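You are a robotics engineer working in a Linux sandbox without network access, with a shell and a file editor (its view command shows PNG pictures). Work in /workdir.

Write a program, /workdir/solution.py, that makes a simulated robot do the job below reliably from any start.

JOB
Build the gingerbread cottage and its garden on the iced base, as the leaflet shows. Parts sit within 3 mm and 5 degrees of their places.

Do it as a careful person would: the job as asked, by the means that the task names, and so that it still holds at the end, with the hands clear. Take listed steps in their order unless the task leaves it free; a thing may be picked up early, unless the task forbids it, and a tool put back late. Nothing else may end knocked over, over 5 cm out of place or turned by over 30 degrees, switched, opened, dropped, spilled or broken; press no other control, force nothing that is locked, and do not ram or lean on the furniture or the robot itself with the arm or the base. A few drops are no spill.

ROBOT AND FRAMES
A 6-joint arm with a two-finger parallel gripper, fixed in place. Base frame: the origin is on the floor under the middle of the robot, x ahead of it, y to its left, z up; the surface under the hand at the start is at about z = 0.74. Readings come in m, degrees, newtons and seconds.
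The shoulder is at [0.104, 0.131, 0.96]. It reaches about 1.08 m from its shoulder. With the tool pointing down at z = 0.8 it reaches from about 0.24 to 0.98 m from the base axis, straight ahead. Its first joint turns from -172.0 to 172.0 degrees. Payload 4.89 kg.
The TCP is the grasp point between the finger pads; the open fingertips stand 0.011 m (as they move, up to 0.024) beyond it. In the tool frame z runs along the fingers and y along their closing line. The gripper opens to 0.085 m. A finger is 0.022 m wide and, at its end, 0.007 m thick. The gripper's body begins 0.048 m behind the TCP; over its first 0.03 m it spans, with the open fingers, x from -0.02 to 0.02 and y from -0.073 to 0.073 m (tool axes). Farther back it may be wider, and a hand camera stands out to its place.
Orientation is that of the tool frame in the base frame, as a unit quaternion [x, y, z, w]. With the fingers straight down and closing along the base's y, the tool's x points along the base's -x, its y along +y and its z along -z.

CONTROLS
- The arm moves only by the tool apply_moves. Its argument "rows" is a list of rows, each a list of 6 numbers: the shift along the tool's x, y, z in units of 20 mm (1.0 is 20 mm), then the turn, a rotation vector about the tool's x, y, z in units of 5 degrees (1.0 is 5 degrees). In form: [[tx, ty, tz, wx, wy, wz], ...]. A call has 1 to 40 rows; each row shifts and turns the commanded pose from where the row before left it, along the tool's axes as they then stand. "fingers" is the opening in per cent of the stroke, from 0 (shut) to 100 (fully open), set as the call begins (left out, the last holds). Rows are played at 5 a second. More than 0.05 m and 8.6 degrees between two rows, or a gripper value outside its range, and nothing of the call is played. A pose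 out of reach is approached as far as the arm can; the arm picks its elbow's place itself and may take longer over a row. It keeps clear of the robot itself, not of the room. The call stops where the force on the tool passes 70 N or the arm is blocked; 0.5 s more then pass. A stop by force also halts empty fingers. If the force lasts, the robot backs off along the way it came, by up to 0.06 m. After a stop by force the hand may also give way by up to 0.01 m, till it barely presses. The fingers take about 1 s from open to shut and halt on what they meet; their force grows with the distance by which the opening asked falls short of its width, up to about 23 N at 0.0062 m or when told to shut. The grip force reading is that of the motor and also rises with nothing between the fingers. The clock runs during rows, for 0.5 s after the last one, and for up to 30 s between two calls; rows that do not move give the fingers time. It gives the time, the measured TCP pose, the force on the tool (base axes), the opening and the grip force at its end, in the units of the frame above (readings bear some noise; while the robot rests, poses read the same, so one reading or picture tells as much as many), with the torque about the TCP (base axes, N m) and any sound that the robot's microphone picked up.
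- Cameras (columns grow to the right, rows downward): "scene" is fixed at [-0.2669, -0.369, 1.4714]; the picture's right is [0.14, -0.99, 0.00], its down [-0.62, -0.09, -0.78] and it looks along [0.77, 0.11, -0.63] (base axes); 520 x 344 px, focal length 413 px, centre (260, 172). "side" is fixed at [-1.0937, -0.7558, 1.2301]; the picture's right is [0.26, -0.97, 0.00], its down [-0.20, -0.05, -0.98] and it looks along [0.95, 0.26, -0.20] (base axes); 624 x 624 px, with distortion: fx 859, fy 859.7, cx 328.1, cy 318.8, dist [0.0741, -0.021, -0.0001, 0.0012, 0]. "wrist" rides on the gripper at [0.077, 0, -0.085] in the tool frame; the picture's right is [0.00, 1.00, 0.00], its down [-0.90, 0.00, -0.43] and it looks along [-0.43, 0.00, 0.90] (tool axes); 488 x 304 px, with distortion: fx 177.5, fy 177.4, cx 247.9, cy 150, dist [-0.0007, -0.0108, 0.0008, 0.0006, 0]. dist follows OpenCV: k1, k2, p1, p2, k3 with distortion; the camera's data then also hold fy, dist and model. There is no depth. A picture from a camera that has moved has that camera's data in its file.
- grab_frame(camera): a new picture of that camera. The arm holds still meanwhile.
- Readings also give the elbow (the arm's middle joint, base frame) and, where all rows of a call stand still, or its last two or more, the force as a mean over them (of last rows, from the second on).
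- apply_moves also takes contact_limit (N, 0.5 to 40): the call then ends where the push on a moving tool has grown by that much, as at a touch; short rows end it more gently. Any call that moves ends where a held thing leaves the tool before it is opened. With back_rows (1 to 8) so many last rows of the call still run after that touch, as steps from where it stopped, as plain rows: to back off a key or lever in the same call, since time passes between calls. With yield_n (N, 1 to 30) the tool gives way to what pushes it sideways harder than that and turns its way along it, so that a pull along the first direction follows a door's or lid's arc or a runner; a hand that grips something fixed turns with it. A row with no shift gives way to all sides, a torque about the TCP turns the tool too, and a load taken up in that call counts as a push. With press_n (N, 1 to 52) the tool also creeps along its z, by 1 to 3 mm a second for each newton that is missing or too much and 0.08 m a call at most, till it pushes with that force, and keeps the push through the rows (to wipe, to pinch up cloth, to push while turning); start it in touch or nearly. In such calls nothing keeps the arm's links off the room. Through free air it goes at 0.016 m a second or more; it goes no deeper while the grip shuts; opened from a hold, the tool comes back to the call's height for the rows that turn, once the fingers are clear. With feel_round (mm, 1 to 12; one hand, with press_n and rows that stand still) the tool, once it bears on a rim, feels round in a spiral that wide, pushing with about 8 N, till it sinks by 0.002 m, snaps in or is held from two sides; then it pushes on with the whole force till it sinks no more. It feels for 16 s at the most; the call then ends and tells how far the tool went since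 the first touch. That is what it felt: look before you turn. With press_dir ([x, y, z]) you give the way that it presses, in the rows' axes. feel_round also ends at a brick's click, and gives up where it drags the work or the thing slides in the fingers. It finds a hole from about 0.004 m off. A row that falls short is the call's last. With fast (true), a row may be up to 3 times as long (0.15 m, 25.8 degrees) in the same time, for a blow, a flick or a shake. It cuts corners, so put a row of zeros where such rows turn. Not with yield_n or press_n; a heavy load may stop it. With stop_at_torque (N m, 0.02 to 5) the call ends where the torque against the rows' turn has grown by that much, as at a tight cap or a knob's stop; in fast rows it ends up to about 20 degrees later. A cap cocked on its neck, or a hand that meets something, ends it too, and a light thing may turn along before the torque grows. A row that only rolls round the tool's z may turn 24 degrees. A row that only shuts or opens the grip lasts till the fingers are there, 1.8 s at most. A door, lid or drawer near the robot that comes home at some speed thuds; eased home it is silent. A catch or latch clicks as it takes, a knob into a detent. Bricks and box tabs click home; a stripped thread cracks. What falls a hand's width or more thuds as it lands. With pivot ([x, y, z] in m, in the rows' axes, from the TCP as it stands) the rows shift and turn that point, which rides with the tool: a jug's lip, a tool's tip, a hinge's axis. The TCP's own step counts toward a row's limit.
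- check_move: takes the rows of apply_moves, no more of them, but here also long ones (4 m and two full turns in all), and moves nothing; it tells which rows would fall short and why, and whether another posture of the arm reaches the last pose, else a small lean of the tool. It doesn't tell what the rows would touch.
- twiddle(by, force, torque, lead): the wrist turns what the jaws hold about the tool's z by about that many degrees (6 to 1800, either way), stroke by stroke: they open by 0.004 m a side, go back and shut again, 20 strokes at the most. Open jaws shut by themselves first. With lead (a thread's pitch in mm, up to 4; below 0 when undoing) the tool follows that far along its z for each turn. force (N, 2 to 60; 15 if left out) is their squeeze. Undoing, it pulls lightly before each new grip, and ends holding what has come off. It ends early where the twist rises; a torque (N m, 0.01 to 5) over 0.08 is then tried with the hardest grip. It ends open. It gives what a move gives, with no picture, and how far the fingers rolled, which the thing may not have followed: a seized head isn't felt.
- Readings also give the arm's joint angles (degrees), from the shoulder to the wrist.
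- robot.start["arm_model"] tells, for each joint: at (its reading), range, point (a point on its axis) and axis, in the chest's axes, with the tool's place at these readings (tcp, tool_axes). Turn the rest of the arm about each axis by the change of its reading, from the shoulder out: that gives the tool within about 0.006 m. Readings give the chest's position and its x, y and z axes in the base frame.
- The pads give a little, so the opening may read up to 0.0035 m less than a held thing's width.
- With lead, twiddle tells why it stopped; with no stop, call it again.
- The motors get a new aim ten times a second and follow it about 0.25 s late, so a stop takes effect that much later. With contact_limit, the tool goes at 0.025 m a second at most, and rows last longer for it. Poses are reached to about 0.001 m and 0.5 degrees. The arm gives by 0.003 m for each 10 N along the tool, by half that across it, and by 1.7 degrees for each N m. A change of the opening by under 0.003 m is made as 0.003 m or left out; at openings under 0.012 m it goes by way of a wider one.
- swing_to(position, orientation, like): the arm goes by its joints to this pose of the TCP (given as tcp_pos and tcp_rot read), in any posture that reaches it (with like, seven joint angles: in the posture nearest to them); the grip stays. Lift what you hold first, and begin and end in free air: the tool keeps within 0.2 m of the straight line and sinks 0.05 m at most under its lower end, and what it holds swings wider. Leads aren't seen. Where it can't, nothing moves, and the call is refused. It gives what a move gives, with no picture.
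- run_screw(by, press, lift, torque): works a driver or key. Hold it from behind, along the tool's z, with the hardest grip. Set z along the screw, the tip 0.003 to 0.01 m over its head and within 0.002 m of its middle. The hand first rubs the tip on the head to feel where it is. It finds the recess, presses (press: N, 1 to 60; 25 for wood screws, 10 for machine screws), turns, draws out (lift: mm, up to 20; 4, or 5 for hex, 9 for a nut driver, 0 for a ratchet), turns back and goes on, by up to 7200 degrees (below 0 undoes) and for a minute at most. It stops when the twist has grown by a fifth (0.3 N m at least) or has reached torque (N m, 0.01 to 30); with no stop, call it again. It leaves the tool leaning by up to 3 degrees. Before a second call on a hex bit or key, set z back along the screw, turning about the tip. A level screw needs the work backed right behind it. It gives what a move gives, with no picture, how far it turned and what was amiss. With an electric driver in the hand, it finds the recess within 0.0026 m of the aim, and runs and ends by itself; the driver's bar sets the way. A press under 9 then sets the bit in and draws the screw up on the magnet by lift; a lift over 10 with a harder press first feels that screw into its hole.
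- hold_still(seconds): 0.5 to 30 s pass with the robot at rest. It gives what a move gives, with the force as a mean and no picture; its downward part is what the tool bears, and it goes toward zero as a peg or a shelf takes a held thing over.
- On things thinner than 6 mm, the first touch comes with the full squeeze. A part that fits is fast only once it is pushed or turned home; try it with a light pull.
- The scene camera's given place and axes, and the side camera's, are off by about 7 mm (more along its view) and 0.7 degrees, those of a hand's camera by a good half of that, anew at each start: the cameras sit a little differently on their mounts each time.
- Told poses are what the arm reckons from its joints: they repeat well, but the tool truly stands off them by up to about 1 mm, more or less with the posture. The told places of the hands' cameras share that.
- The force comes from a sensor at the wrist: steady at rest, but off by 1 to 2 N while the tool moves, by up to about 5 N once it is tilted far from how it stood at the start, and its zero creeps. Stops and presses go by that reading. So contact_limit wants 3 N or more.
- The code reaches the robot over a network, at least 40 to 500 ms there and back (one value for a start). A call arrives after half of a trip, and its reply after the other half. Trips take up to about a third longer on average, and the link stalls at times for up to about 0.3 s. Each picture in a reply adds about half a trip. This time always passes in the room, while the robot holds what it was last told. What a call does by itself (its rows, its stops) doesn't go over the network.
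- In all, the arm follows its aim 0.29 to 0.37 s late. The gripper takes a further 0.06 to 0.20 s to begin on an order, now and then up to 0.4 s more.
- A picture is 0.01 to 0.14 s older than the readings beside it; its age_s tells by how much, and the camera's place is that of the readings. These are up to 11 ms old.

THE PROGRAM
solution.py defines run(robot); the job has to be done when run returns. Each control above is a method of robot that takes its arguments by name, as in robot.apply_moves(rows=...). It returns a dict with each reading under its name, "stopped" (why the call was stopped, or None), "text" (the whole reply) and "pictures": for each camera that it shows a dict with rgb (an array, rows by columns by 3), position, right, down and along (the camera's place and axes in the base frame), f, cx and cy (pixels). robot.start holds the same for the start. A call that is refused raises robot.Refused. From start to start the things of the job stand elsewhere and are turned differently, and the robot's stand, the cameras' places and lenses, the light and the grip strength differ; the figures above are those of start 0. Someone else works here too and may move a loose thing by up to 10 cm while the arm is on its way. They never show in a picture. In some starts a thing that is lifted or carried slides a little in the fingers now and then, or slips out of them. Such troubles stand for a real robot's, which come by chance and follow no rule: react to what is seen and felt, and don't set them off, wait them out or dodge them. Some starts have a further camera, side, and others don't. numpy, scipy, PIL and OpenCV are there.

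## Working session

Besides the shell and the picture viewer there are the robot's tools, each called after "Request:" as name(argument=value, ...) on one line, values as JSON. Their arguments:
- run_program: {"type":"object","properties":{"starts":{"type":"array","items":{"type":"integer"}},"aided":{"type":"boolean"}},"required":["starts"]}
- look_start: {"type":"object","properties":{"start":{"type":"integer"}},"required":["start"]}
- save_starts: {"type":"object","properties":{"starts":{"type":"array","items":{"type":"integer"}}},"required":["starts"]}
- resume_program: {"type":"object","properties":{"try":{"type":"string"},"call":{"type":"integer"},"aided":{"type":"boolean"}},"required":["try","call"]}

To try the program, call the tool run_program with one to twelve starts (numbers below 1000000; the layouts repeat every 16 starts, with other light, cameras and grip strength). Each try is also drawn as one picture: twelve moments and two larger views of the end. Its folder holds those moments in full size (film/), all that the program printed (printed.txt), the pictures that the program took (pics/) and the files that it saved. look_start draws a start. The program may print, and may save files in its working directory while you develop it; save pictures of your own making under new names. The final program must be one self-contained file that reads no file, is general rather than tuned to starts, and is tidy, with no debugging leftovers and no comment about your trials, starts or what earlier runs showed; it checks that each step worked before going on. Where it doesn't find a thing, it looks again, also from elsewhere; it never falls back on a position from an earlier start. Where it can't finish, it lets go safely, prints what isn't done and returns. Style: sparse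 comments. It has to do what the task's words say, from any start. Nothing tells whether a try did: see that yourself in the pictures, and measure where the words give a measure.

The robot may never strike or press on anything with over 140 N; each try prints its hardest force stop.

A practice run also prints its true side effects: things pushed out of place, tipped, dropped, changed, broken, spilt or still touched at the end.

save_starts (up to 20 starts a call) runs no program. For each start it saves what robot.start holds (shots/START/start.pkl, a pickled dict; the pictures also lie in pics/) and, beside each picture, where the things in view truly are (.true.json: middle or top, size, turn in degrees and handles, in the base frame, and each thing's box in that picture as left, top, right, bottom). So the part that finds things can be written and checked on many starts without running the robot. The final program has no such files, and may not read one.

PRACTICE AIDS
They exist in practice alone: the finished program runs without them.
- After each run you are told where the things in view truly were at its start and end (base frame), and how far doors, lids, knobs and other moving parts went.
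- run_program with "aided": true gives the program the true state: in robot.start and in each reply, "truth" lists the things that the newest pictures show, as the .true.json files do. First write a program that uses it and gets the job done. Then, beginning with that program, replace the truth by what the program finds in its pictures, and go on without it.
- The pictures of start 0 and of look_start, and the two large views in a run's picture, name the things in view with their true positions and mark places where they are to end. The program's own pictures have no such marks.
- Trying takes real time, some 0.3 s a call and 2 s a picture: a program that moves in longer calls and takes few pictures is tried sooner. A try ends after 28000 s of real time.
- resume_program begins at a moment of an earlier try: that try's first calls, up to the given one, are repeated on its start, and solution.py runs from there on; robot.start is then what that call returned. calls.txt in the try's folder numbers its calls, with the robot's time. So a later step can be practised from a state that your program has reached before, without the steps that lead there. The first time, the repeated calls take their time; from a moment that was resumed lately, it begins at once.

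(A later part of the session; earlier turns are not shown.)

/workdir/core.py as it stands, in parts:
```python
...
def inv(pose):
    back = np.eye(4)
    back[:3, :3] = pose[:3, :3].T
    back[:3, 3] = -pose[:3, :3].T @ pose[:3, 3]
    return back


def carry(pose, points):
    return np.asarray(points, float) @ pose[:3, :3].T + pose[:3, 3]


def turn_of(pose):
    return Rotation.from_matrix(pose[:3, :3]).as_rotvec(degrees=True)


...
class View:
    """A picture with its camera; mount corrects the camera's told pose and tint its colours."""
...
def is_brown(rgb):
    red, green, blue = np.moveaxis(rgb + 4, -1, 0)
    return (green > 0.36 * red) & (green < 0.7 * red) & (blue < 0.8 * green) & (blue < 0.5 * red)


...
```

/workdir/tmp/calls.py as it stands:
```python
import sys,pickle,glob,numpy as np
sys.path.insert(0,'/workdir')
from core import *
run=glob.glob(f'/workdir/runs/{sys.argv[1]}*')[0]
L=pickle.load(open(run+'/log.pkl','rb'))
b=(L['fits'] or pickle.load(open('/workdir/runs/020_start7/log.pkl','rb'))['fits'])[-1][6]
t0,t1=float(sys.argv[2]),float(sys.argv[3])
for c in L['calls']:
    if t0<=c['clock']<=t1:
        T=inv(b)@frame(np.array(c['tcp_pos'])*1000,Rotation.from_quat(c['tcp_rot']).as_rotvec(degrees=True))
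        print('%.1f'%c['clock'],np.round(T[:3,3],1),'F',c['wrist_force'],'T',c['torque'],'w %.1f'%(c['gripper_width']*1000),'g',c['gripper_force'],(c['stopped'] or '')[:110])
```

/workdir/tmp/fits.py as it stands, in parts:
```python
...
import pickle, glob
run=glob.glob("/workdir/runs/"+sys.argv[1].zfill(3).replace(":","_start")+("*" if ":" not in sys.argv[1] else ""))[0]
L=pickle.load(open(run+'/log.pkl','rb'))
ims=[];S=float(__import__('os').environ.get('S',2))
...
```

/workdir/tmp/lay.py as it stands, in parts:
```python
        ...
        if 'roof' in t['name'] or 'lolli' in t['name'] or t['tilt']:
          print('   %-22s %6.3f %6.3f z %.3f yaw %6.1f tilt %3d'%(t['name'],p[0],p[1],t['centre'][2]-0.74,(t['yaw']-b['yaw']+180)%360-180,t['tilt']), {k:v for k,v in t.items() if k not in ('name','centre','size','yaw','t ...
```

```bash
cd /workdir && for r in 020_start7 029_start1 029_start4; do echo "# $r"; grep -A1 "confirm.*roof\|confirm candy" runs/$r/printed.txt | cut -c1-170; done; sed -n '/== confirm right roof/,/no viewpoint/p' runs/029_start1/printed.txt | head -30 | cut -c1-170
```

```text
# 020_start7
== confirm left roof t=230 cpu 11 call 118
  fit#31 ROOF v[31] 0.85 by [-0.1, -0.5, 0.9] [0.4, 2.4, -0.1] at [-56.9, 4.9, 106.7] [0.5, -42.7, 0.3]
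--
== confirm right roof t=273 cpu 14 call 140
  fit#36 ROOF v[37] 0.75 by [0.2, 0.0, 0.5] [-1.4, 1.7, -0.2] at [-3.2, 5.8, 106.8] [65.8, -2.3, 166.9]
== confirm candy stick t=280 cpu 15 call 142
  fit#37 STICK v[38] 0.87 by [0.4, -0.4, -0.1] [0.1, 0.0, -0.1] at [355.4, -40.4, 19.9] [0.1, 0.0, -0.1]
--
== confirm candy stick t=306 cpu 15 call 157
  fit#41 STICK v[41] 0.84 by [0.3, 0.2, -0.2] [0.1, -0.0, -0.0] at [-29.8, 6.0, 142.5] [0.1, -0.2, 0.0]
# 029_start1
== confirm left roof t=242 cpu 13 call 120
  fit#31 ROOF v[31] 0.84 by [0.0, 0.3, 0.6] [0.2, 2.2, -0.1] at [-56.5, 4.8, 107.4] [0.4, -42.6, 0.2]
--
== confirm right roof t=287 cpu 17 call 142
  fit#36 ROOF v[37] 0.79 by [0.6, 0.7, -0.3] [0.0, -0.9, 0.4] at [-3.9, 4.8, 106.4] [-70.3, 0.1, -165.6]
--
== confirm left roof t=369 cpu 19 call 186
left roof: no viewpoint is free
--
== confirm left roof t=374 cpu 20 call 189
left roof: no viewpoint is free
--
== confirm left roof t=379 cpu 21 call 192
left roof: no viewpoint is free
--
== confirm left roof t=384 cpu 22 call 195
left roof: no viewpoint is free
--
== confirm left roof t=388 cpu 22 call 198
left roof: no viewpoint is free
--
== confirm left roof t=393 cpu 23 call 201
left roof: no viewpoint is free
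--
== confirm left roof t=398 cpu 24 call 204
left roof: no viewpoint is free
--
== confirm left roof t=402 cpu 24 call 207
left roof: no viewpoint is free
# 029_start4
== confirm left roof t=267 cpu 14 call 131
  fit#33 ROOF v[32] 0.64 by [0.2, 0.2, 0.4] [1.9, 1.5, 0.3] at [-56.0, 6.2, 106.9] [1.6, -43.5, 0.7]
== confirm right roof t=287 cpu 17 call 142
  fit#36 ROOF v[37] 0.79 by [0.6, 0.7, -0.3] [0.0, -0.9, 0.4] at [-3.9, 4.8, 106.4] [-70.3, 0.1, -165.6]
== hunt right roof t=293 cpu 18 call 144
right roof: it was not found
  feel left 0.00 [-0.1 -0.1  0.4]  [ 0.3 -0.5  0.1] w 82.9 g 0.0
  feel left 0.00 [0.4 0.1 1.3]  [-0.3 -0.1 -0.1] w 82.9 g 0.2
== confirm left roof t=369 cpu 19 call 186
left roof: no viewpoint is free
```

```bash
cd /workdir && cat > tmp/tr.py <<'EOF'
import sys; sys.path.insert(0,'/workdir')
from core import *
import pickle, glob
# tr.py RUN:start key : truth in the board frame, whenever it changes
run=glob.glob("/workdir/runs/"+sys.argv[1].zfill(3).replace(":","_start")+("*" if ":" not in sys.argv[1] else ""))[0]
L=pickle.load(open(run+'/log.pkl','rb')); b=L['fits'][-1][6]; seen=set()
for n,tr in enumerate(L['truth']):
    for t in tr or []:
        if any(k in t['name'] for k in sys.argv[2:]):
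            s='%s %s tilt %s yaw %.0f z %s'%(t['name'],np.round(carry(inv(b),np.array(t['centre'])*1000),1),t['tilt'],(t['yaw']-turn_of(b)[2]+180)%360-180,t['foot_top_z'])
            if s not in seen: seen.add(s); print('v%d'%n,s)
EOF
for r in 20:7 29:1 29:4; do echo "# $r"; python3 tmp/tr.py $r roof base gable stick; done; S=3 python3 tmp/fits.py 29:1 31 36 27
```

```text
# 20:7
# 29:1
# 29:4Traceback (most recent call last):
  File "/workdir/tmp/tr.py", line 5, in <module>
    run=glob.glob("/workdir/runs/"+sys.argv[1].zfill(3).replace(":","_start")+("*" if ":" not in sys.argv[1] else ""))[0]
        ~~~~~~~~~~~~~~~~~~~~~~~~~~~~~~~~~~~~~~~~~~~~~~~~~~~~~~~~~~~~~~~~~~~~~~~~~~~~~~~~~~~~~~~~~~~~~~~~~~~~~~~~~~~~~~^^^
IndexError: list index out of range
Traceback (most recent call last):
  File "/workdir/tmp/tr.py", line 5, in <module>
    run=glob.glob("/workdir/runs/"+sys.argv[1].zfill(3).replace(":","_start")+("*" if ":" not in sys.argv[1] else ""))[0]
        ~~~~~~~~~~~~~~~~~~~~~~~~~~~~~~~~~~~~~~~~~~~~~~~~~~~~~~~~~~~~~~~~~~~~~~~~~~~~~~~~~~~~~~~~~~~~~~~~~~~~~~~~~~~~~~^^^
IndexError: list index out of range
Traceback (most recent call last):
  File "/workdir/tmp/tr.py", line 5, in <module>
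    run=glob.glob("/workdir/runs/"+sys.argv[1].zfill(3).replace(":","_start")+("*" if ":" not in sys.argv[1] else ""))[0]
        ~~~~~~~~~~~~~~~~~~~~~~~~~~~~~~~~~~~~~~~~~~~~~~~~~~~~~~~~~~~~~~~~~~~~~~~~~~~~~~~~~~~~~~~~~~~~~~~~~~~~~~~~~~~~~~^^^
IndexError: list index out of range
Traceback (most recent call last):
  File "/workdir/tmp/fits.py", line 4, in <module>
    run=glob.glob("/workdir/runs/"+sys.argv[1].zfill(3).replace(":","_start")+("*" if ":" not in sys.argv[1] else ""))[0]
        ~~~~~~~~~~~~~~~~~~~~~~~~~~~~~~~~~~~~~~~~~~~~~~~~~~~~~~~~~~~~~~~~~~~~~~~~~~~~~~~~~~~~~~~~~~~~~~~~~~~~~~~~~~~~~~^^^
IndexError: list index out of range
```

View /workdir/tmp/a.png

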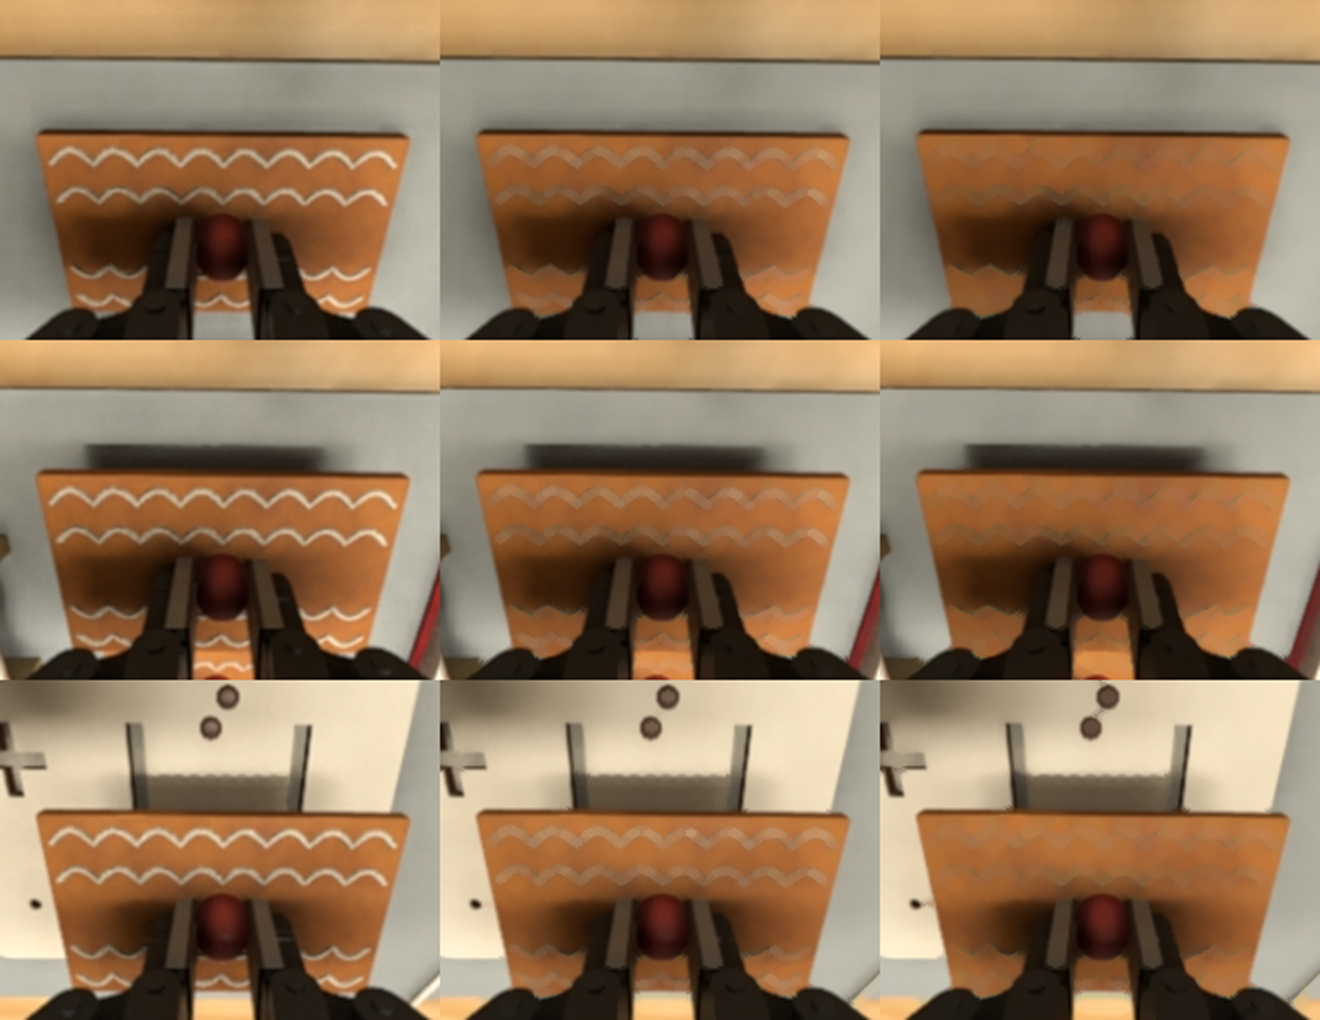

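```bash
cd /workdir && for r in 020:7 029:1 029:4; do echo "# $r"; python3 tmp/tr.py $r roof base gable stick; done; S=3 python3 tmp/fits.py 029:1 31 36 27
```

```text
# 020:7
v3 door gable [-298.9   40.2   59.6] tilt 0 yaw -0 z [0.75, 0.868]
v3 window gable [-298.8  109.5   59.6] tilt 0 yaw -0 z [0.75, 0.868]
v3 gingerbread roof [240.4 -91.5  13.6] tilt 0 yaw 90 z [0.75, 0.776]
v3 gingerbread roof [240.6   8.9  13.6] tilt 0 yaw 90 z [0.75, 0.776]
v3 striped candy stick [355.8 -41.5  20.6] tilt 0 yaw -0 z [0.764, 0.776]
v3 iced cottage base [ 0.9 -1.3  9.6] tilt 0 yaw -0 z [0.75, 0.768]
v20 window gable [-29.5  44.7 147.6] tilt 0 yaw -0 z [0.838, 0.956]
v21 window gable [-29.5  44.7  77.6] tilt 0 yaw -0 z [0.768, 0.886]
v24 door gable [-29.6 -34.5 146.6] tilt 0 yaw -0 z [0.837, 0.956]
v25 door gable [-28.9 -35.2  77.6] tilt 0 yaw -0 z [0.768, 0.886]
v30 gingerbread roof [-82.6   4.5 140.6] tilt 45 yaw 180 z [0.854, 0.927]
v31 door gable [-28.2 -34.5  77.6] tilt 0 yaw -0 z [0.768, 0.886]
v31 window gable [-28.1  44.7  77.6] tilt 0 yaw -0 z [0.768, 0.886]
v31 gingerbread roof [-66.3   3.8 117.6] tilt 45 yaw 180 z [0.831, 0.903]
v36 gingerbread roof [ 23.5   4.3 139.6] tilt 47 yaw -0 z [0.852, 0.925]
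v37 door gable [-29.6 -34.5  77.6] tilt 0 yaw -0 z [0.768, 0.886]
v37 gingerbread roof [-67.    4.5 117.6] tilt 45 yaw 180 z [0.831, 0.903]
v37 gingerbread roof [  8.6   5.1 117.6] tilt 45 yaw -0 z [0.831, 0.903]
v40 striped candy stick [-31.    3.7 164.6] tilt 12 yaw -0 z [0.906, 0.921]
v41 gingerbread roof [  7.9   5.8 117.6] tilt 45 yaw -0 z [0.831, 0.903]
v41 striped candy stick [-29.5   5.1 142.6] tilt 17 yaw -0 z [0.884, 0.899]
v49 striped candy stick [-29.5   5.1 142.6] tilt 18 yaw -0 z [0.884, 0.899]
v85 door gable [-29.6 -35.9  77.6] tilt 1 yaw -0 z [0.768, 0.886]
v85 window gable [-30.2  44.   77.6] tilt 0 yaw -1 z [0.768, 0.886]
v85 gingerbread roof [-67.    3.1 117.6] tilt 45 yaw -179 z [0.831, 0.903]
v85 gingerbread roof [  7.9   2.9 117.6] tilt 45 yaw -0 z [0.831, 0.903]
v85 striped candy stick [-29.5   2.3 142.6] tilt 17 yaw -0 z [0.884, 0.899]
v90 gingerbread roof [-67.    3.1 117.6] tilt 45 yaw 180 z [0.831, 0.903]
v96 striped candy stick [-30.2   3.  142.6] tilt 10 yaw 1 z [0.885, 0.899]
v98 gingerbread roof [  7.2   3.6 117.6] tilt 45 yaw -0 z [0.831, 0.903]
v98 striped candy stick [-30.2   3.  142.6] tilt 9 yaw -0 z [0.885, 0.899]
# 029:1
v3 door gable [-300.1   39.    59.4] tilt 0 yaw 0 z [0.75, 0.868]
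v3 window gable [-300.3  109.7   59.4] tilt 0 yaw 0 z [0.75, 0.868]
v3 gingerbread roof [ 244.3 -133.7   13.4] tilt 0 yaw 109 z [0.75, 0.776]
v3 gingerbread roof [238.1  36.   13.4] tilt 0 yaw -98 z [0.75, 0.776]
v3 striped candy stick [355.  -37.9  20.4] tilt 0 yaw 0 z [0.764, 0.776]
v3 iced cottage base [-0.1  0.5  9.4] tilt 0 yaw 0 z [0.75, 0.768]
v20 window gable [-30.   44.2 148.4] tilt 0 yaw 0 z [0.839, 0.957]
v21 window gable [-30.   44.2  77.4] tilt 0 yaw 0 z [0.768, 0.886]
v24 door gable [-30.4 -35.7 147.4] tilt 0 yaw 0 z [0.838, 0.956]
v25 door gable [-29.  -34.3  77.4] tilt 0 yaw 0 z [0.768, 0.886]
v30 gingerbread roof [-84.3   5.1 139.4] tilt 45 yaw -180 z [0.853, 0.926]
v31 window gable [-29.2  44.9  77.4] tilt 0 yaw 0 z [0.768, 0.886]
v31 gingerbread roof [-65.9   5.2 117.4] tilt 45 yaw -180 z [0.831, 0.903]
v36 gingerbread roof [ 24.6   5.5 139.4] tilt 45 yaw -180 z [0.853, 0.925]
v37 gingerbread roof [-67.3   5.2 117.4] tilt 45 yaw -180 z [0.831, 0.903]
v37 gingerbread roof [  7.7   5.5 117.4] tilt 45 yaw -180 z [0.831, 0.903]
# 029:4
v3 door gable [-300.3   41.7   59.6] tilt 5 yaw 0 z [0.75, 0.868]
v3 window gable [-299.8  107.4   59.6] tilt 0 yaw 0 z [0.75, 0.868]
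v3 gingerbread roof [240.3 -91.2  13.6] tilt 0 yaw 90 z [0.75, 0.776]
v3 gingerbread roof [240.    9.2  13.6] tilt 0 yaw 90 z [0.75, 0.776]
v3 striped candy stick [354.7 -41.4  20.6] tilt 0 yaw 0 z [0.764, 0.776]
v3 iced cottage base [ 0.3 -2.   9.6] tilt 0 yaw 0 z [0.75, 0.768]
v20 window gable [-28.8  43.8 148.6] tilt 1 yaw 0 z [0.838, 0.957]
v21 window gable [-29.5  44.5  77.6] tilt 0 yaw 0 z [0.768, 0.886]
v24 door gable [-30.7 -36.1 147.6] tilt 0 yaw 0 z [0.838, 0.956]
v25 door gable [-30.  -35.4  77.6] tilt 0 yaw 0 z [0.768, 0.886]
v30 gingerbread roof [-82.4   5.5 140.6] tilt 45 yaw -180 z [0.854, 0.927]
v31 gingerbread roof [-86.    4.8 144.6] tilt 48 yaw -180 z [0.857, 0.931]
v32 door gable [-29.3 -34.7  77.6] tilt 0 yaw 0 z [0.768, 0.886]
v32 gingerbread roof [-66.9   4.1 117.6] tilt 45 yaw -180 z [0.831, 0.903]
v37 gingerbread roof [-85.3   5.5 138.6] tilt 47 yaw -179 z [0.851, 0.925]
v38 door gable [-28.6 -35.4  77.6] tilt 0 yaw 0 z [0.768, 0.886]
v38 window gable [-28.8  45.3  77.6] tilt 0 yaw 0 z [0.768, 0.886]
v38 gingerbread roof [-66.2   4.8 117.6] tilt 45 yaw -180 z [0.831, 0.903]
v38 gingerbread roof [-90.2   4.8 138.6] tilt 45 yaw -179 z [0.851, 0.925]
v39 gingerbread roof [-89.5   4.1 138.6] tilt 45 yaw -178 z [0.85, 0.925]
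```

View /workdir/tmp/a.png

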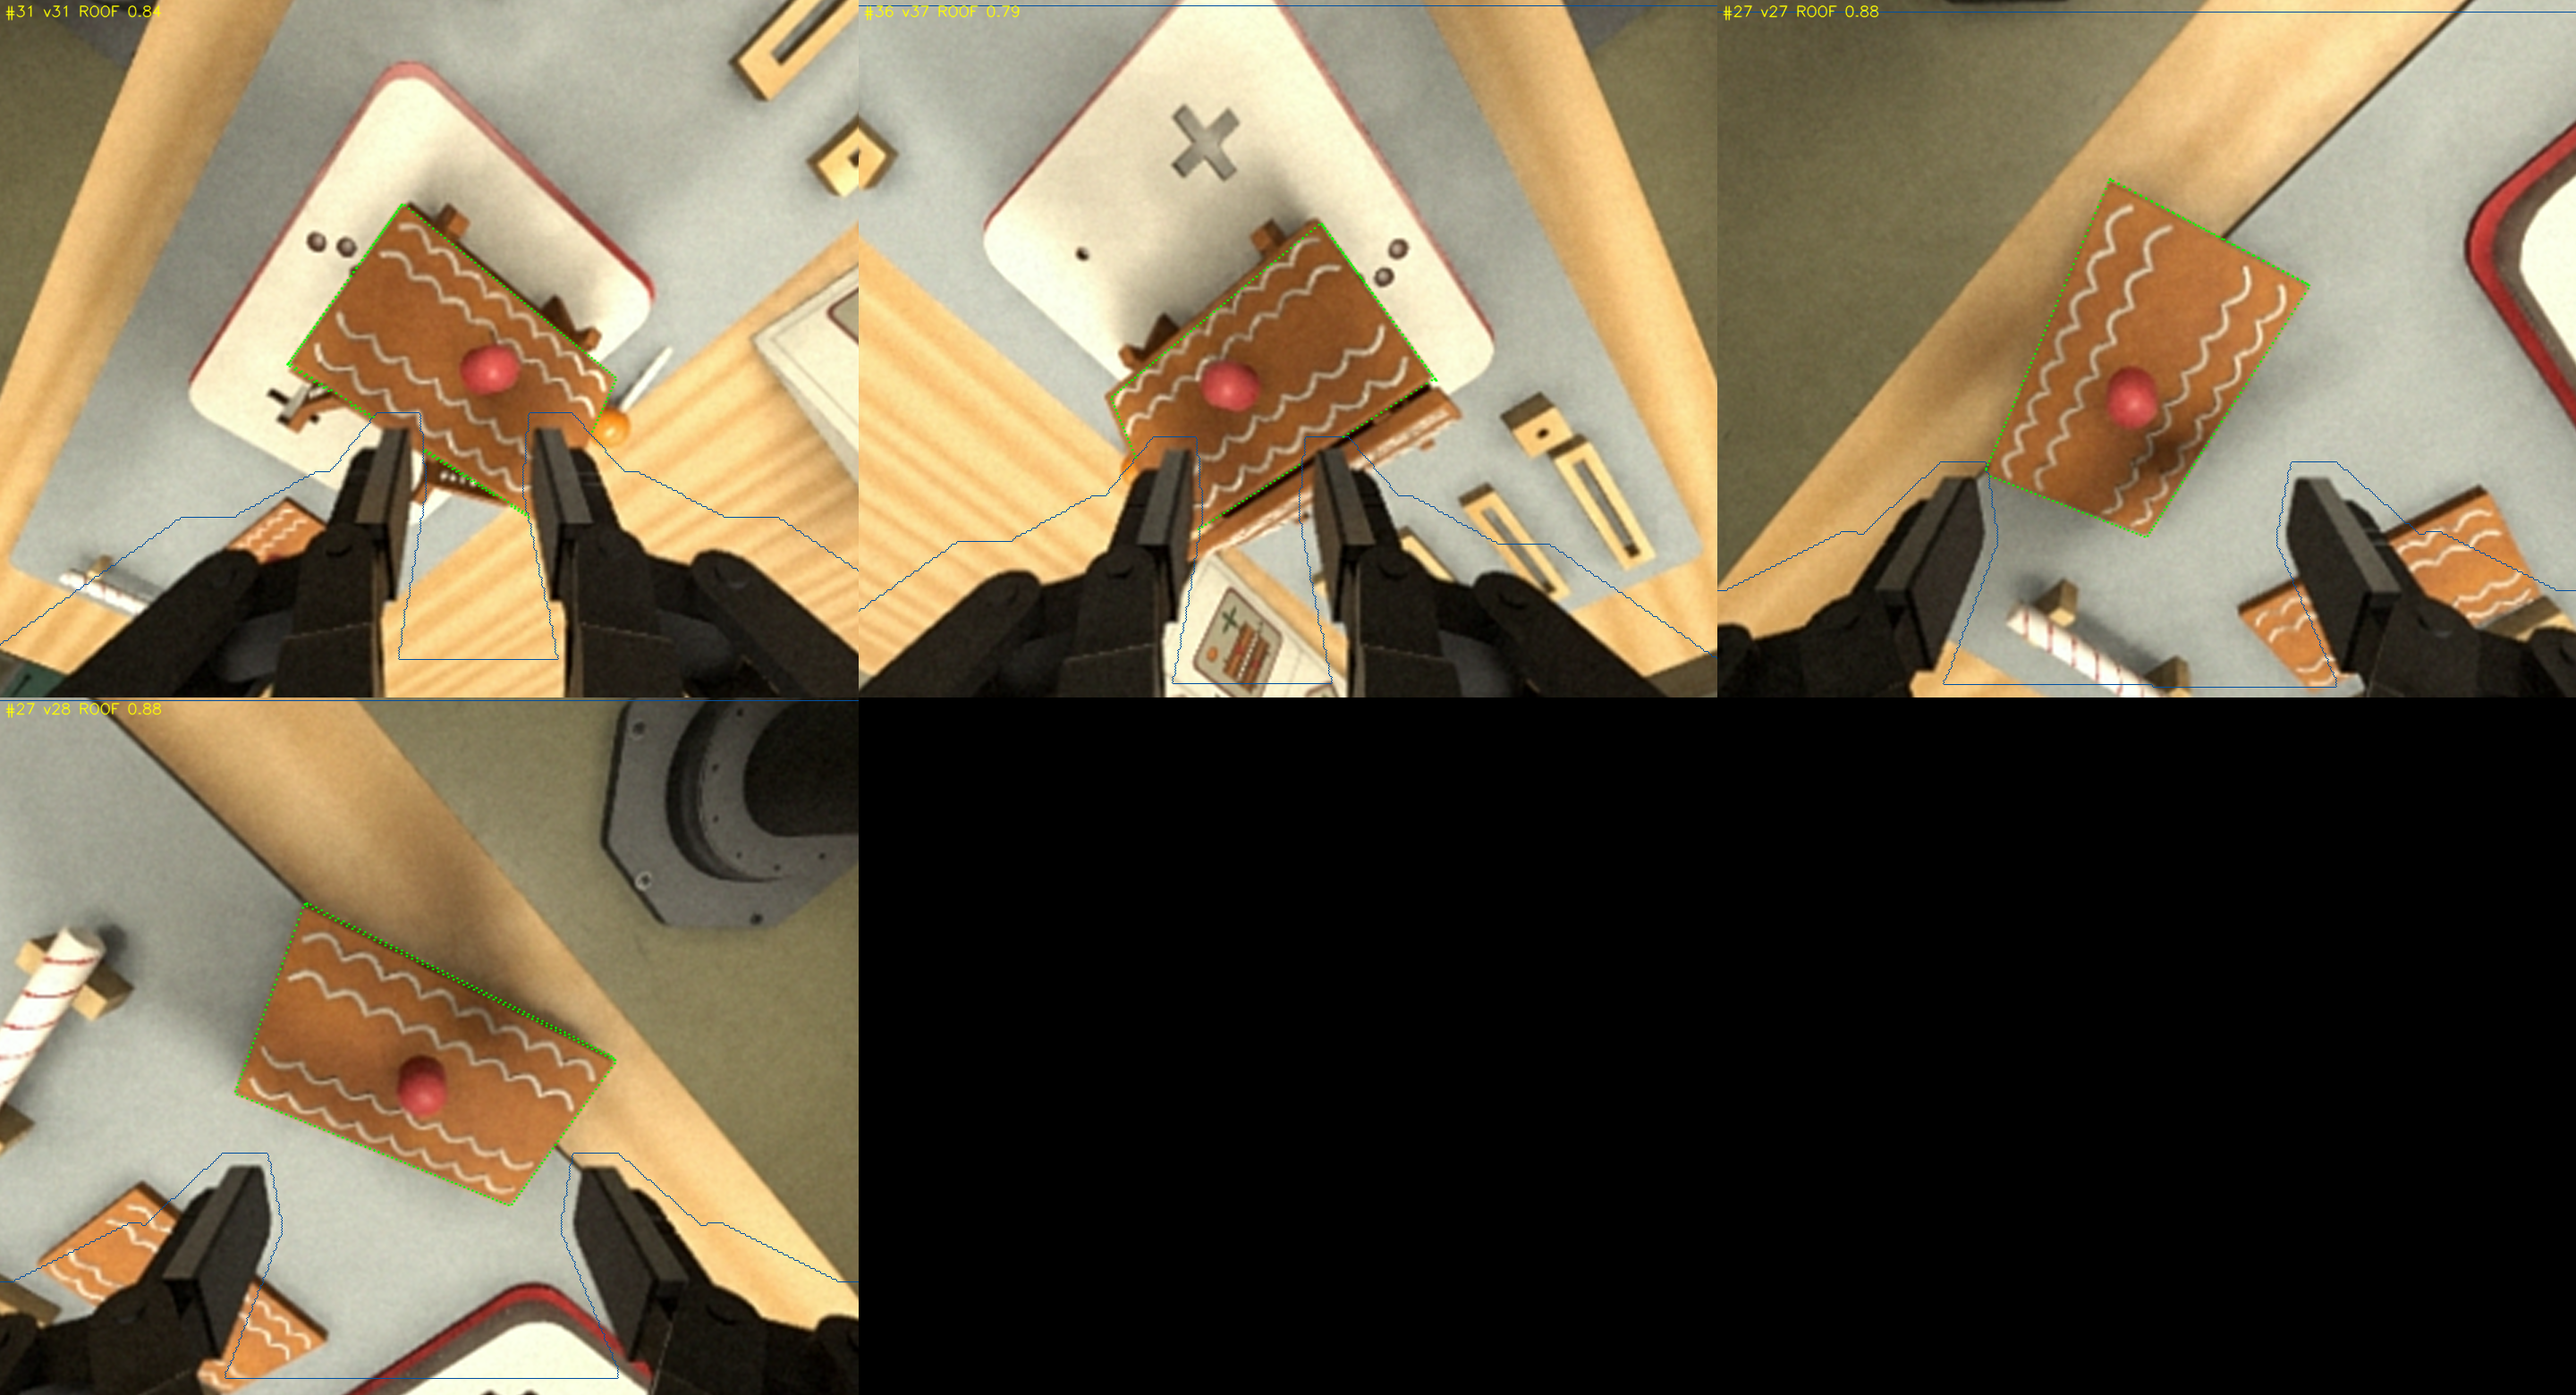

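```bash
cd /workdir && python3 tmp/tr.py 029:2 "door gable"; python3 tmp/tr.py 029:5 wall; python3 tmp/tr.py 029:6 "window gable"; grep -n "slipped" -A26 runs/029_start2/printed.txt | cut -c1-150 | head -40;  grep -n "slipped" -A8 runs/029_start6/printed.txt | cut -c1-150 | head -20; grep -n "slipped" -A6 runs/029_start5/printed.txt | cut -c1-150 | head -20
```

```text
v3 door gable [-299.6   39.6   59.2] tilt 0 yaw -0 z [0.75, 0.868]
v24 door gable [-238.8  -11.4   59.2] tilt 0 yaw -0 z [0.75, 0.868]
v266 door gable [-245.2  -48.9   15.2] tilt 90 yaw 2 z [0.762, 0.769]
v3 gingerbread wall [-301.3 -102.4   33.1] tilt 0 yaw 0 z [0.75, 0.816]
v3 gingerbread wall [-301.6  -33.1   33.1] tilt 0 yaw 0 z [0.75, 0.816]
v12 gingerbread wall [-92.   50.6  21.1] tilt 90 yaw -42 z [0.768, 0.775]
v3 window gable [-299.3  109.5   59.6] tilt 0 yaw -0 z [0.75, 0.868]
v20 window gable [-224.3  140.5   10.6] tilt 107 yaw 1 z [0.735, 0.784]
64:door gable: it slipped out of the fingers
65-  feel left 0.00 [-0.1  0.2  0.4]  [-0.2  0.  -0.4] w 21.8 g 0.1
66-  feel left 0.00 [-0.1  0.3  1.1]  [ 0.   0.4 -0.7] w 21.8 g 0.0
67-== hunt door gable t=189 cpu 9 call 92
68-  fit#24 GABLE v[25, 26, 27] 0.40 by [-0.7, 0.3, 1.4] [-0.0, 1.2, -0.5] at [-239.7, -11.7, -3.8] [-1.9, -7.9, -178.3]
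69-  fit#25 GABLE v[25, 26, 27] 0.23 by [0.9, -0.1, 0.4] [-0.4, -0.9, 0.6] at [-234.9, -1.0, 111.9] [174.5, 1.9, -5.0]
70-  fit#26 GABLE v[25, 26, 27] 0.41 by [0.4, 0.6, 0.5] [0.4, 0.3, -0.1] at [-239.5, -11.2, -3.0] [-2.2, -6.2, -178.8]
71-  fit#27 GABLE v[25, 26, 27] 0.23 by [0.4, -0.5, 0.2] [-0.8, 0.3, -0.2] at [-235.4, -2.6, 113.9] [175.6, 2.2, -2.1]
72-  fit#28 GABLE v[25, 26, 27] 0.39 by [-0.5, 0.3, 1.5] [-0.1, 1.1, 0.2] at [-238.6, -11.2, -3.1] [-1.6, -6.2, -177.9]
73-  fit#29 GABLE v[25, 26, 27] 0.24 by [-0.2, 0.0, -0.8] [-0.5, 0.7, 0.3] at [-235.2, -2.4, 113.8] [175.3, 2.3, -2.1]
74-  fit#30 GABLE v[25, 26, 27] 0.41 by [0.1, -0.1, -0.2] [-0.7, 0.4, 0.4] at [-238.3, -11.0, -7.4] [-1.2, -6.5, -177.6]
75-  fit#31 GABLE v[25, 26, 27] 0.25 by [0.9, -0.2, 0.5] [0.2, -0.5, 0.2] at [-235.1, -0.8, 109.8] [175.3, 2.6, -2.6]
76-  fit#32 GABLE v[25, 26, 27] 0.35 by [0.1, 0.4, -0.5] [0.2, -0.2, -0.2] at [-239.4, -11.4, -7.2] [-6.0, -8.9, -177.6]
77-  fit#33 GABLE v[25, 26, 27] 0.22 by [-0.6, -0.1, -0.2] [0.0, 0.8, -0.1] at [-232.6, 0.6, 110.7] [174.5, 3.7, -4.3]
78-  fit#34 GABLE v[25, 26, 27] 0.36 by [-0.4, 0.6, 0.9] [-0.6, 0.3, 0.4] at [-238.2, -11.8, -5.4] [3.2, -10.3, -178.9]
79-  fit#35 GABLE v[25, 26, 27] 0.21 by [0.5, -0.1, 0.3] [0.2, -0.6, 0.5] at [-241.8, 3.6, 110.4] [173.0, -0.3, 2.0]
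80-  fit#36 GABLE v[28, 29, 30] 0.18 by [2.0, -0.6, -0.4] [0.7, -1.1, 1.2] at [-57.0, -132.9, -81.3] [-0.9, -30.5, 174.0]
81-  fit#37 GABLE v[28, 29, 30] 0.14 by [-0.4, -1.0, 2.2] [-0.5, 0.3, 1.3] at [-60.1, -173.3, 27.6] [-159.7, 8.5, -2.3]
82-  fit#38 GABLE v[28, 29, 30] 0.22 by [0.6, -1.4, -1.3] [0.1, -1.2, 0.1] at [-54.4, -136.6, -77.0] [-2.8, -23.8, 174.3]
83-  fit#39 GABLE v[28, 29, 30] 0.20 by [-0.1, -0.4, 3.0] [1.2, -0.2, -0.1] at [-61.2, -168.6, 34.7] [-163.1, 6.0, -4.1]
84-  fit#40 GABLE v[28, 29, 30] 0.18 by [-0.8, -1.3, 1.6] [0.2, 1.1, 0.4] at [-59.7, -134.7, -78.2] [-4.7, -30.8, 177.0]
85-  fit#41 GABLE v[28, 29, 30] 0.12 by [-1.3, -1.7, -1.6] [0.1, 0.6, 0.5] at [-65.7, -174.5, 32.7] [-159.9, 1.5, -3.3]
86-  fit#42 GABLE v[28, 29, 30] 0.33 by [0.2, -1.2, -1.7] [1.4, 0.4, -0.6] at [-60.3, -136.5, -77.4] [-4.3, -22.2, 178.4]
87-  fit#43 GABLE v[28, 29, 30] 0.21 by [0.7, -0.6, 1.5] [1.1, -1.0, 1.2] at [-64.1, -168.7, 36.2] [-163.3, 0.8, -1.7]
88-  fit#44 GABLE v[28, 29, 30] 0.19 by [0.4, -2.0, -0.8] [-1.5, -1.4, -0.1] at [-63.4, -136.3, -77.6] [3.3, -26.3, 175.2]
89-  fit#45 GABLE v[28, 29, 30] 0.17 by [-0.3, -1.0, 1.8] [-0.8, -1.0, 0.0] at [-62.7, -168.8, 34.8] [-165.2, 4.1, 2.6]
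90-  fit#46 GABLE v[28, 29, 30] 0.24 by [1.4, -3.1, -0.8] [-1.4, -2.3, 1.4] at [-54.8, -135.9, -74.6] [-2.3, -26.2, 176.5]
49:window gable: it slipped out of the fingers
50-  feel left 0.00 [0.3 0.  0.7]  [ 0.2 -0.2  0.1] w 21.8 g 0.1
51-  feel left 0.00 [0.2 0.1 0.7]  [ 0.7  0.3 -0.4] w 21.8 g 0.0
52-== hunt window gable t=155 cpu 8 call 74
53-  fit#19 GABLE v[21, 22, 23] 0.25 by [-1.1, 2.1, -1.4] [0.9, 1.2, 0.9] at [-216.0, 93.4, -5.3] [4.9, -133.8, -118.1]
54-  fit#20 GABLE v[21, 22, 23] 0.08 by [1.0, -1.0, 1.3] [-1.4, -0.6, -1.7] at [-220.1, 210.3, -21.2] [82.4, 0.7, 1.5]
55-  fit#21 GABLE v[21, 22, 23] 0.30 by [0.4, 0.6, -1.1] [0.7, 0.8, 0.4] at [-214.5, 90.6, 0.7] [4.4, -133.4, -114.7]
56-  fit#22 GABLE v[21, 22, 23] 0.08 by [2.1, -1.0, 1.8] [-2.4, -0.5, -0.6] at [-220.4, 206.5, -16.9] [79.7, 3.4, 2.1]
57-  fit#23 GABLE v[21, 22, 23] 0.31 by [0.6, -0.0, -0.8] [0.7, 0.4, 0.2] at [-214.6, 90.4, 1.1] [4.3, -133.4, -114.6]
17:right wall: it slipped out of the fingers
18-  feel left 0.00 [0.3 0.3 0.7]  [ 0.   0.4 -0.3] w 21.8 g 0.1
19-  feel left 0.00 [0.4 0.5 0.6]  [-0.1  0.2 -0.3] w 21.8 g 0.0
20-== hunt right wall t=57 cpu 6 call 27
21-  fit#9 WALL v[13, 14, 15] 0.83 by [1.1, 2.7, 0.6] [3.3, -0.9, -3.4] at [-112.1, 27.9, 21.7] [40.0, 103.5, 101.8]
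22-  fit#10 WALL v[13, 14, 15] 0.58 by [0.1, -1.2, -0.4] [-3.5, -1.0, 3.4] at [-67.6, 76.7, 20.5] [84.5, -32.8, -33.4]
23-  fit#11 WALL v[13, 14, 15] 0.76 by [0.7, 0.3, -0.4] [-0.5, -0.7, -2.6] at [-112.5, 27.2, 18.3] [38.6, 99.1, 105.5]
```

```bash
cd /workdir && cat > tmp/masks.py <<'EOF'
import sys; sys.path.insert(0,'/workdir')
from core import *
import pickle
ims=[]
for run,vs in (('029_start2',(24,25,26,27)),('029_start6',(20,21,22,23)),('029_start5',(12,13,14,15))):
    L=pickle.load(open('runs/%s/log.pkl'%run,'rb'))
    row=[];row2=[]
    for n in vs:
        v=View(*L['views'][n]); im=v.rgb[:,:,::-1].clip(0,255).astype('u1')
        m=is_brown(v.rgb)
        row.append(im[:240]); row2.append(np.where(m[...,None],im,(im*0+(255,200,100))).astype('u1')[:240])
    ims+= [np.hstack(row),np.hstack(row2)]
cv2.imwrite('tmp/a.png',np.vstack(ims))
EOF
python3 tmp/masks.py
```

```text
(no output)
```

View /workdir/tmp/a.png

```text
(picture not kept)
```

```bash
cd /workdir && grep -m3 "out of reach" runs/029_start1/printed.txt; python3 tmp/calls.py 029_start1 362 380 | cut -c1-120; cat > tmp/st1.py <<'EOF'
import sys; sys.path.insert(0,'/workdir')
from core import *
import pickle
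def is_striped(rgb):
    pink = np.log((rgb[..., 0] + rgb[...,2] + 40) / (2*rgb[..., 1] + 40))
    lines = cv2.morphologyEx(pink, cv2.MORPH_TOPHAT, np.ones((5, 5), np.uint8))
    closed = cv2.morphologyEx(rgb, cv2.MORPH_CLOSE, np.ones((5, 5), np.uint8))
    white = closed.min(2) > 0.68 * closed.max(2)
    return lines*white
rows=[]
for run,vs in (('029_start1',(26,27,38,39)),('020_start7',(26,38,41,49)),('029_start4',(26,27,33,34))):
    L=pickle.load(open('runs/%s/log.pkl'%run,'rb'))
    row=[];row2=[]
    for n in vs:
        v=View(*L['views'][n]); im=v.rgb[:,:,::-1].clip(0,255).astype('u1')
        m=is_striped(v.rgb)*v.free
        row.append(im[:240]); row2.append(np.dstack([(m*1500).clip(0,255)]*3).astype('u1')[:240])
    rows+= [np.hstack(row),np.hstack(row2)]
cv2.imwrite('tmp/a.png',np.vstack(rows))
EOF
python3 tmp/st1.py
```

```text
  !! t=373.1 ['out of reach, approached as far as the arm can: row 4 (row 4: joint 3 at its end (1 is at the shoulder); short by 0.006 m and 0.0 degrees)']
  !! t=374.5 ['out of reach, approached as far as the arm can: row 3 (row 3: joint 3 at its end (1 is at the shoulder); short by 0.005 m and 0.0 degrees)']
  !! t=377.5 ['out of reach, approached as far as the arm can: row 3 (row 3: joint 3 at its end (1 is at the shoulder); short by 0.005 m and 0.0 degrees)']
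363.2 [-366.9  214.4  160.2] F [0.9, -0.5, -0.7] T [0.09, 0.13, 0.01] w 82.9 g 0.0 
365.8 [-366.6  214.5  199.6] F [0.3, -0.5, 0.1] T [0.06, 0.05, 0.0] w 82.9 g 0.0 
368.7 [-366.4  214.   248.7] F [-0.3, -0.1, -0.1] T [0.01, -0.04, -0.01] w 82.9 g 0.2 
371.5 [-366.5  213.9  248.7] F [0.0, 0.1, -0.7] T [0.0, 0.0, -0.01] w 82.9 g 0.1 
373.1 [-365.4  212.   263.2] F [0.4, 0.2, -1.5] T [-0.01, 0.06, 0.01] w 82.9 g 0.1 
374.5 [-365.1  210.2  271.7] F [0.9, -0.7, 0.0] T [0.1, 0.14, 0.01] w 82.9 g 0.1 
376.1 [-365.1  210.2  271.5] F [0.8, -0.8, -0.1] T [0.12, 0.14, 0.01] w 82.9 g 0.1 
377.5 [-364.3  208.5  279.7] F [0.5, 0.1, -1.1] T [0.0, 0.07, -0.01] w 82.9 g 0.0 
378.9 [-363.4  206.5  288. ] F [0.2, 0.2, -0.7] T [-0.02, 0.04, 0.0] w 82.9 g 0.1 
```

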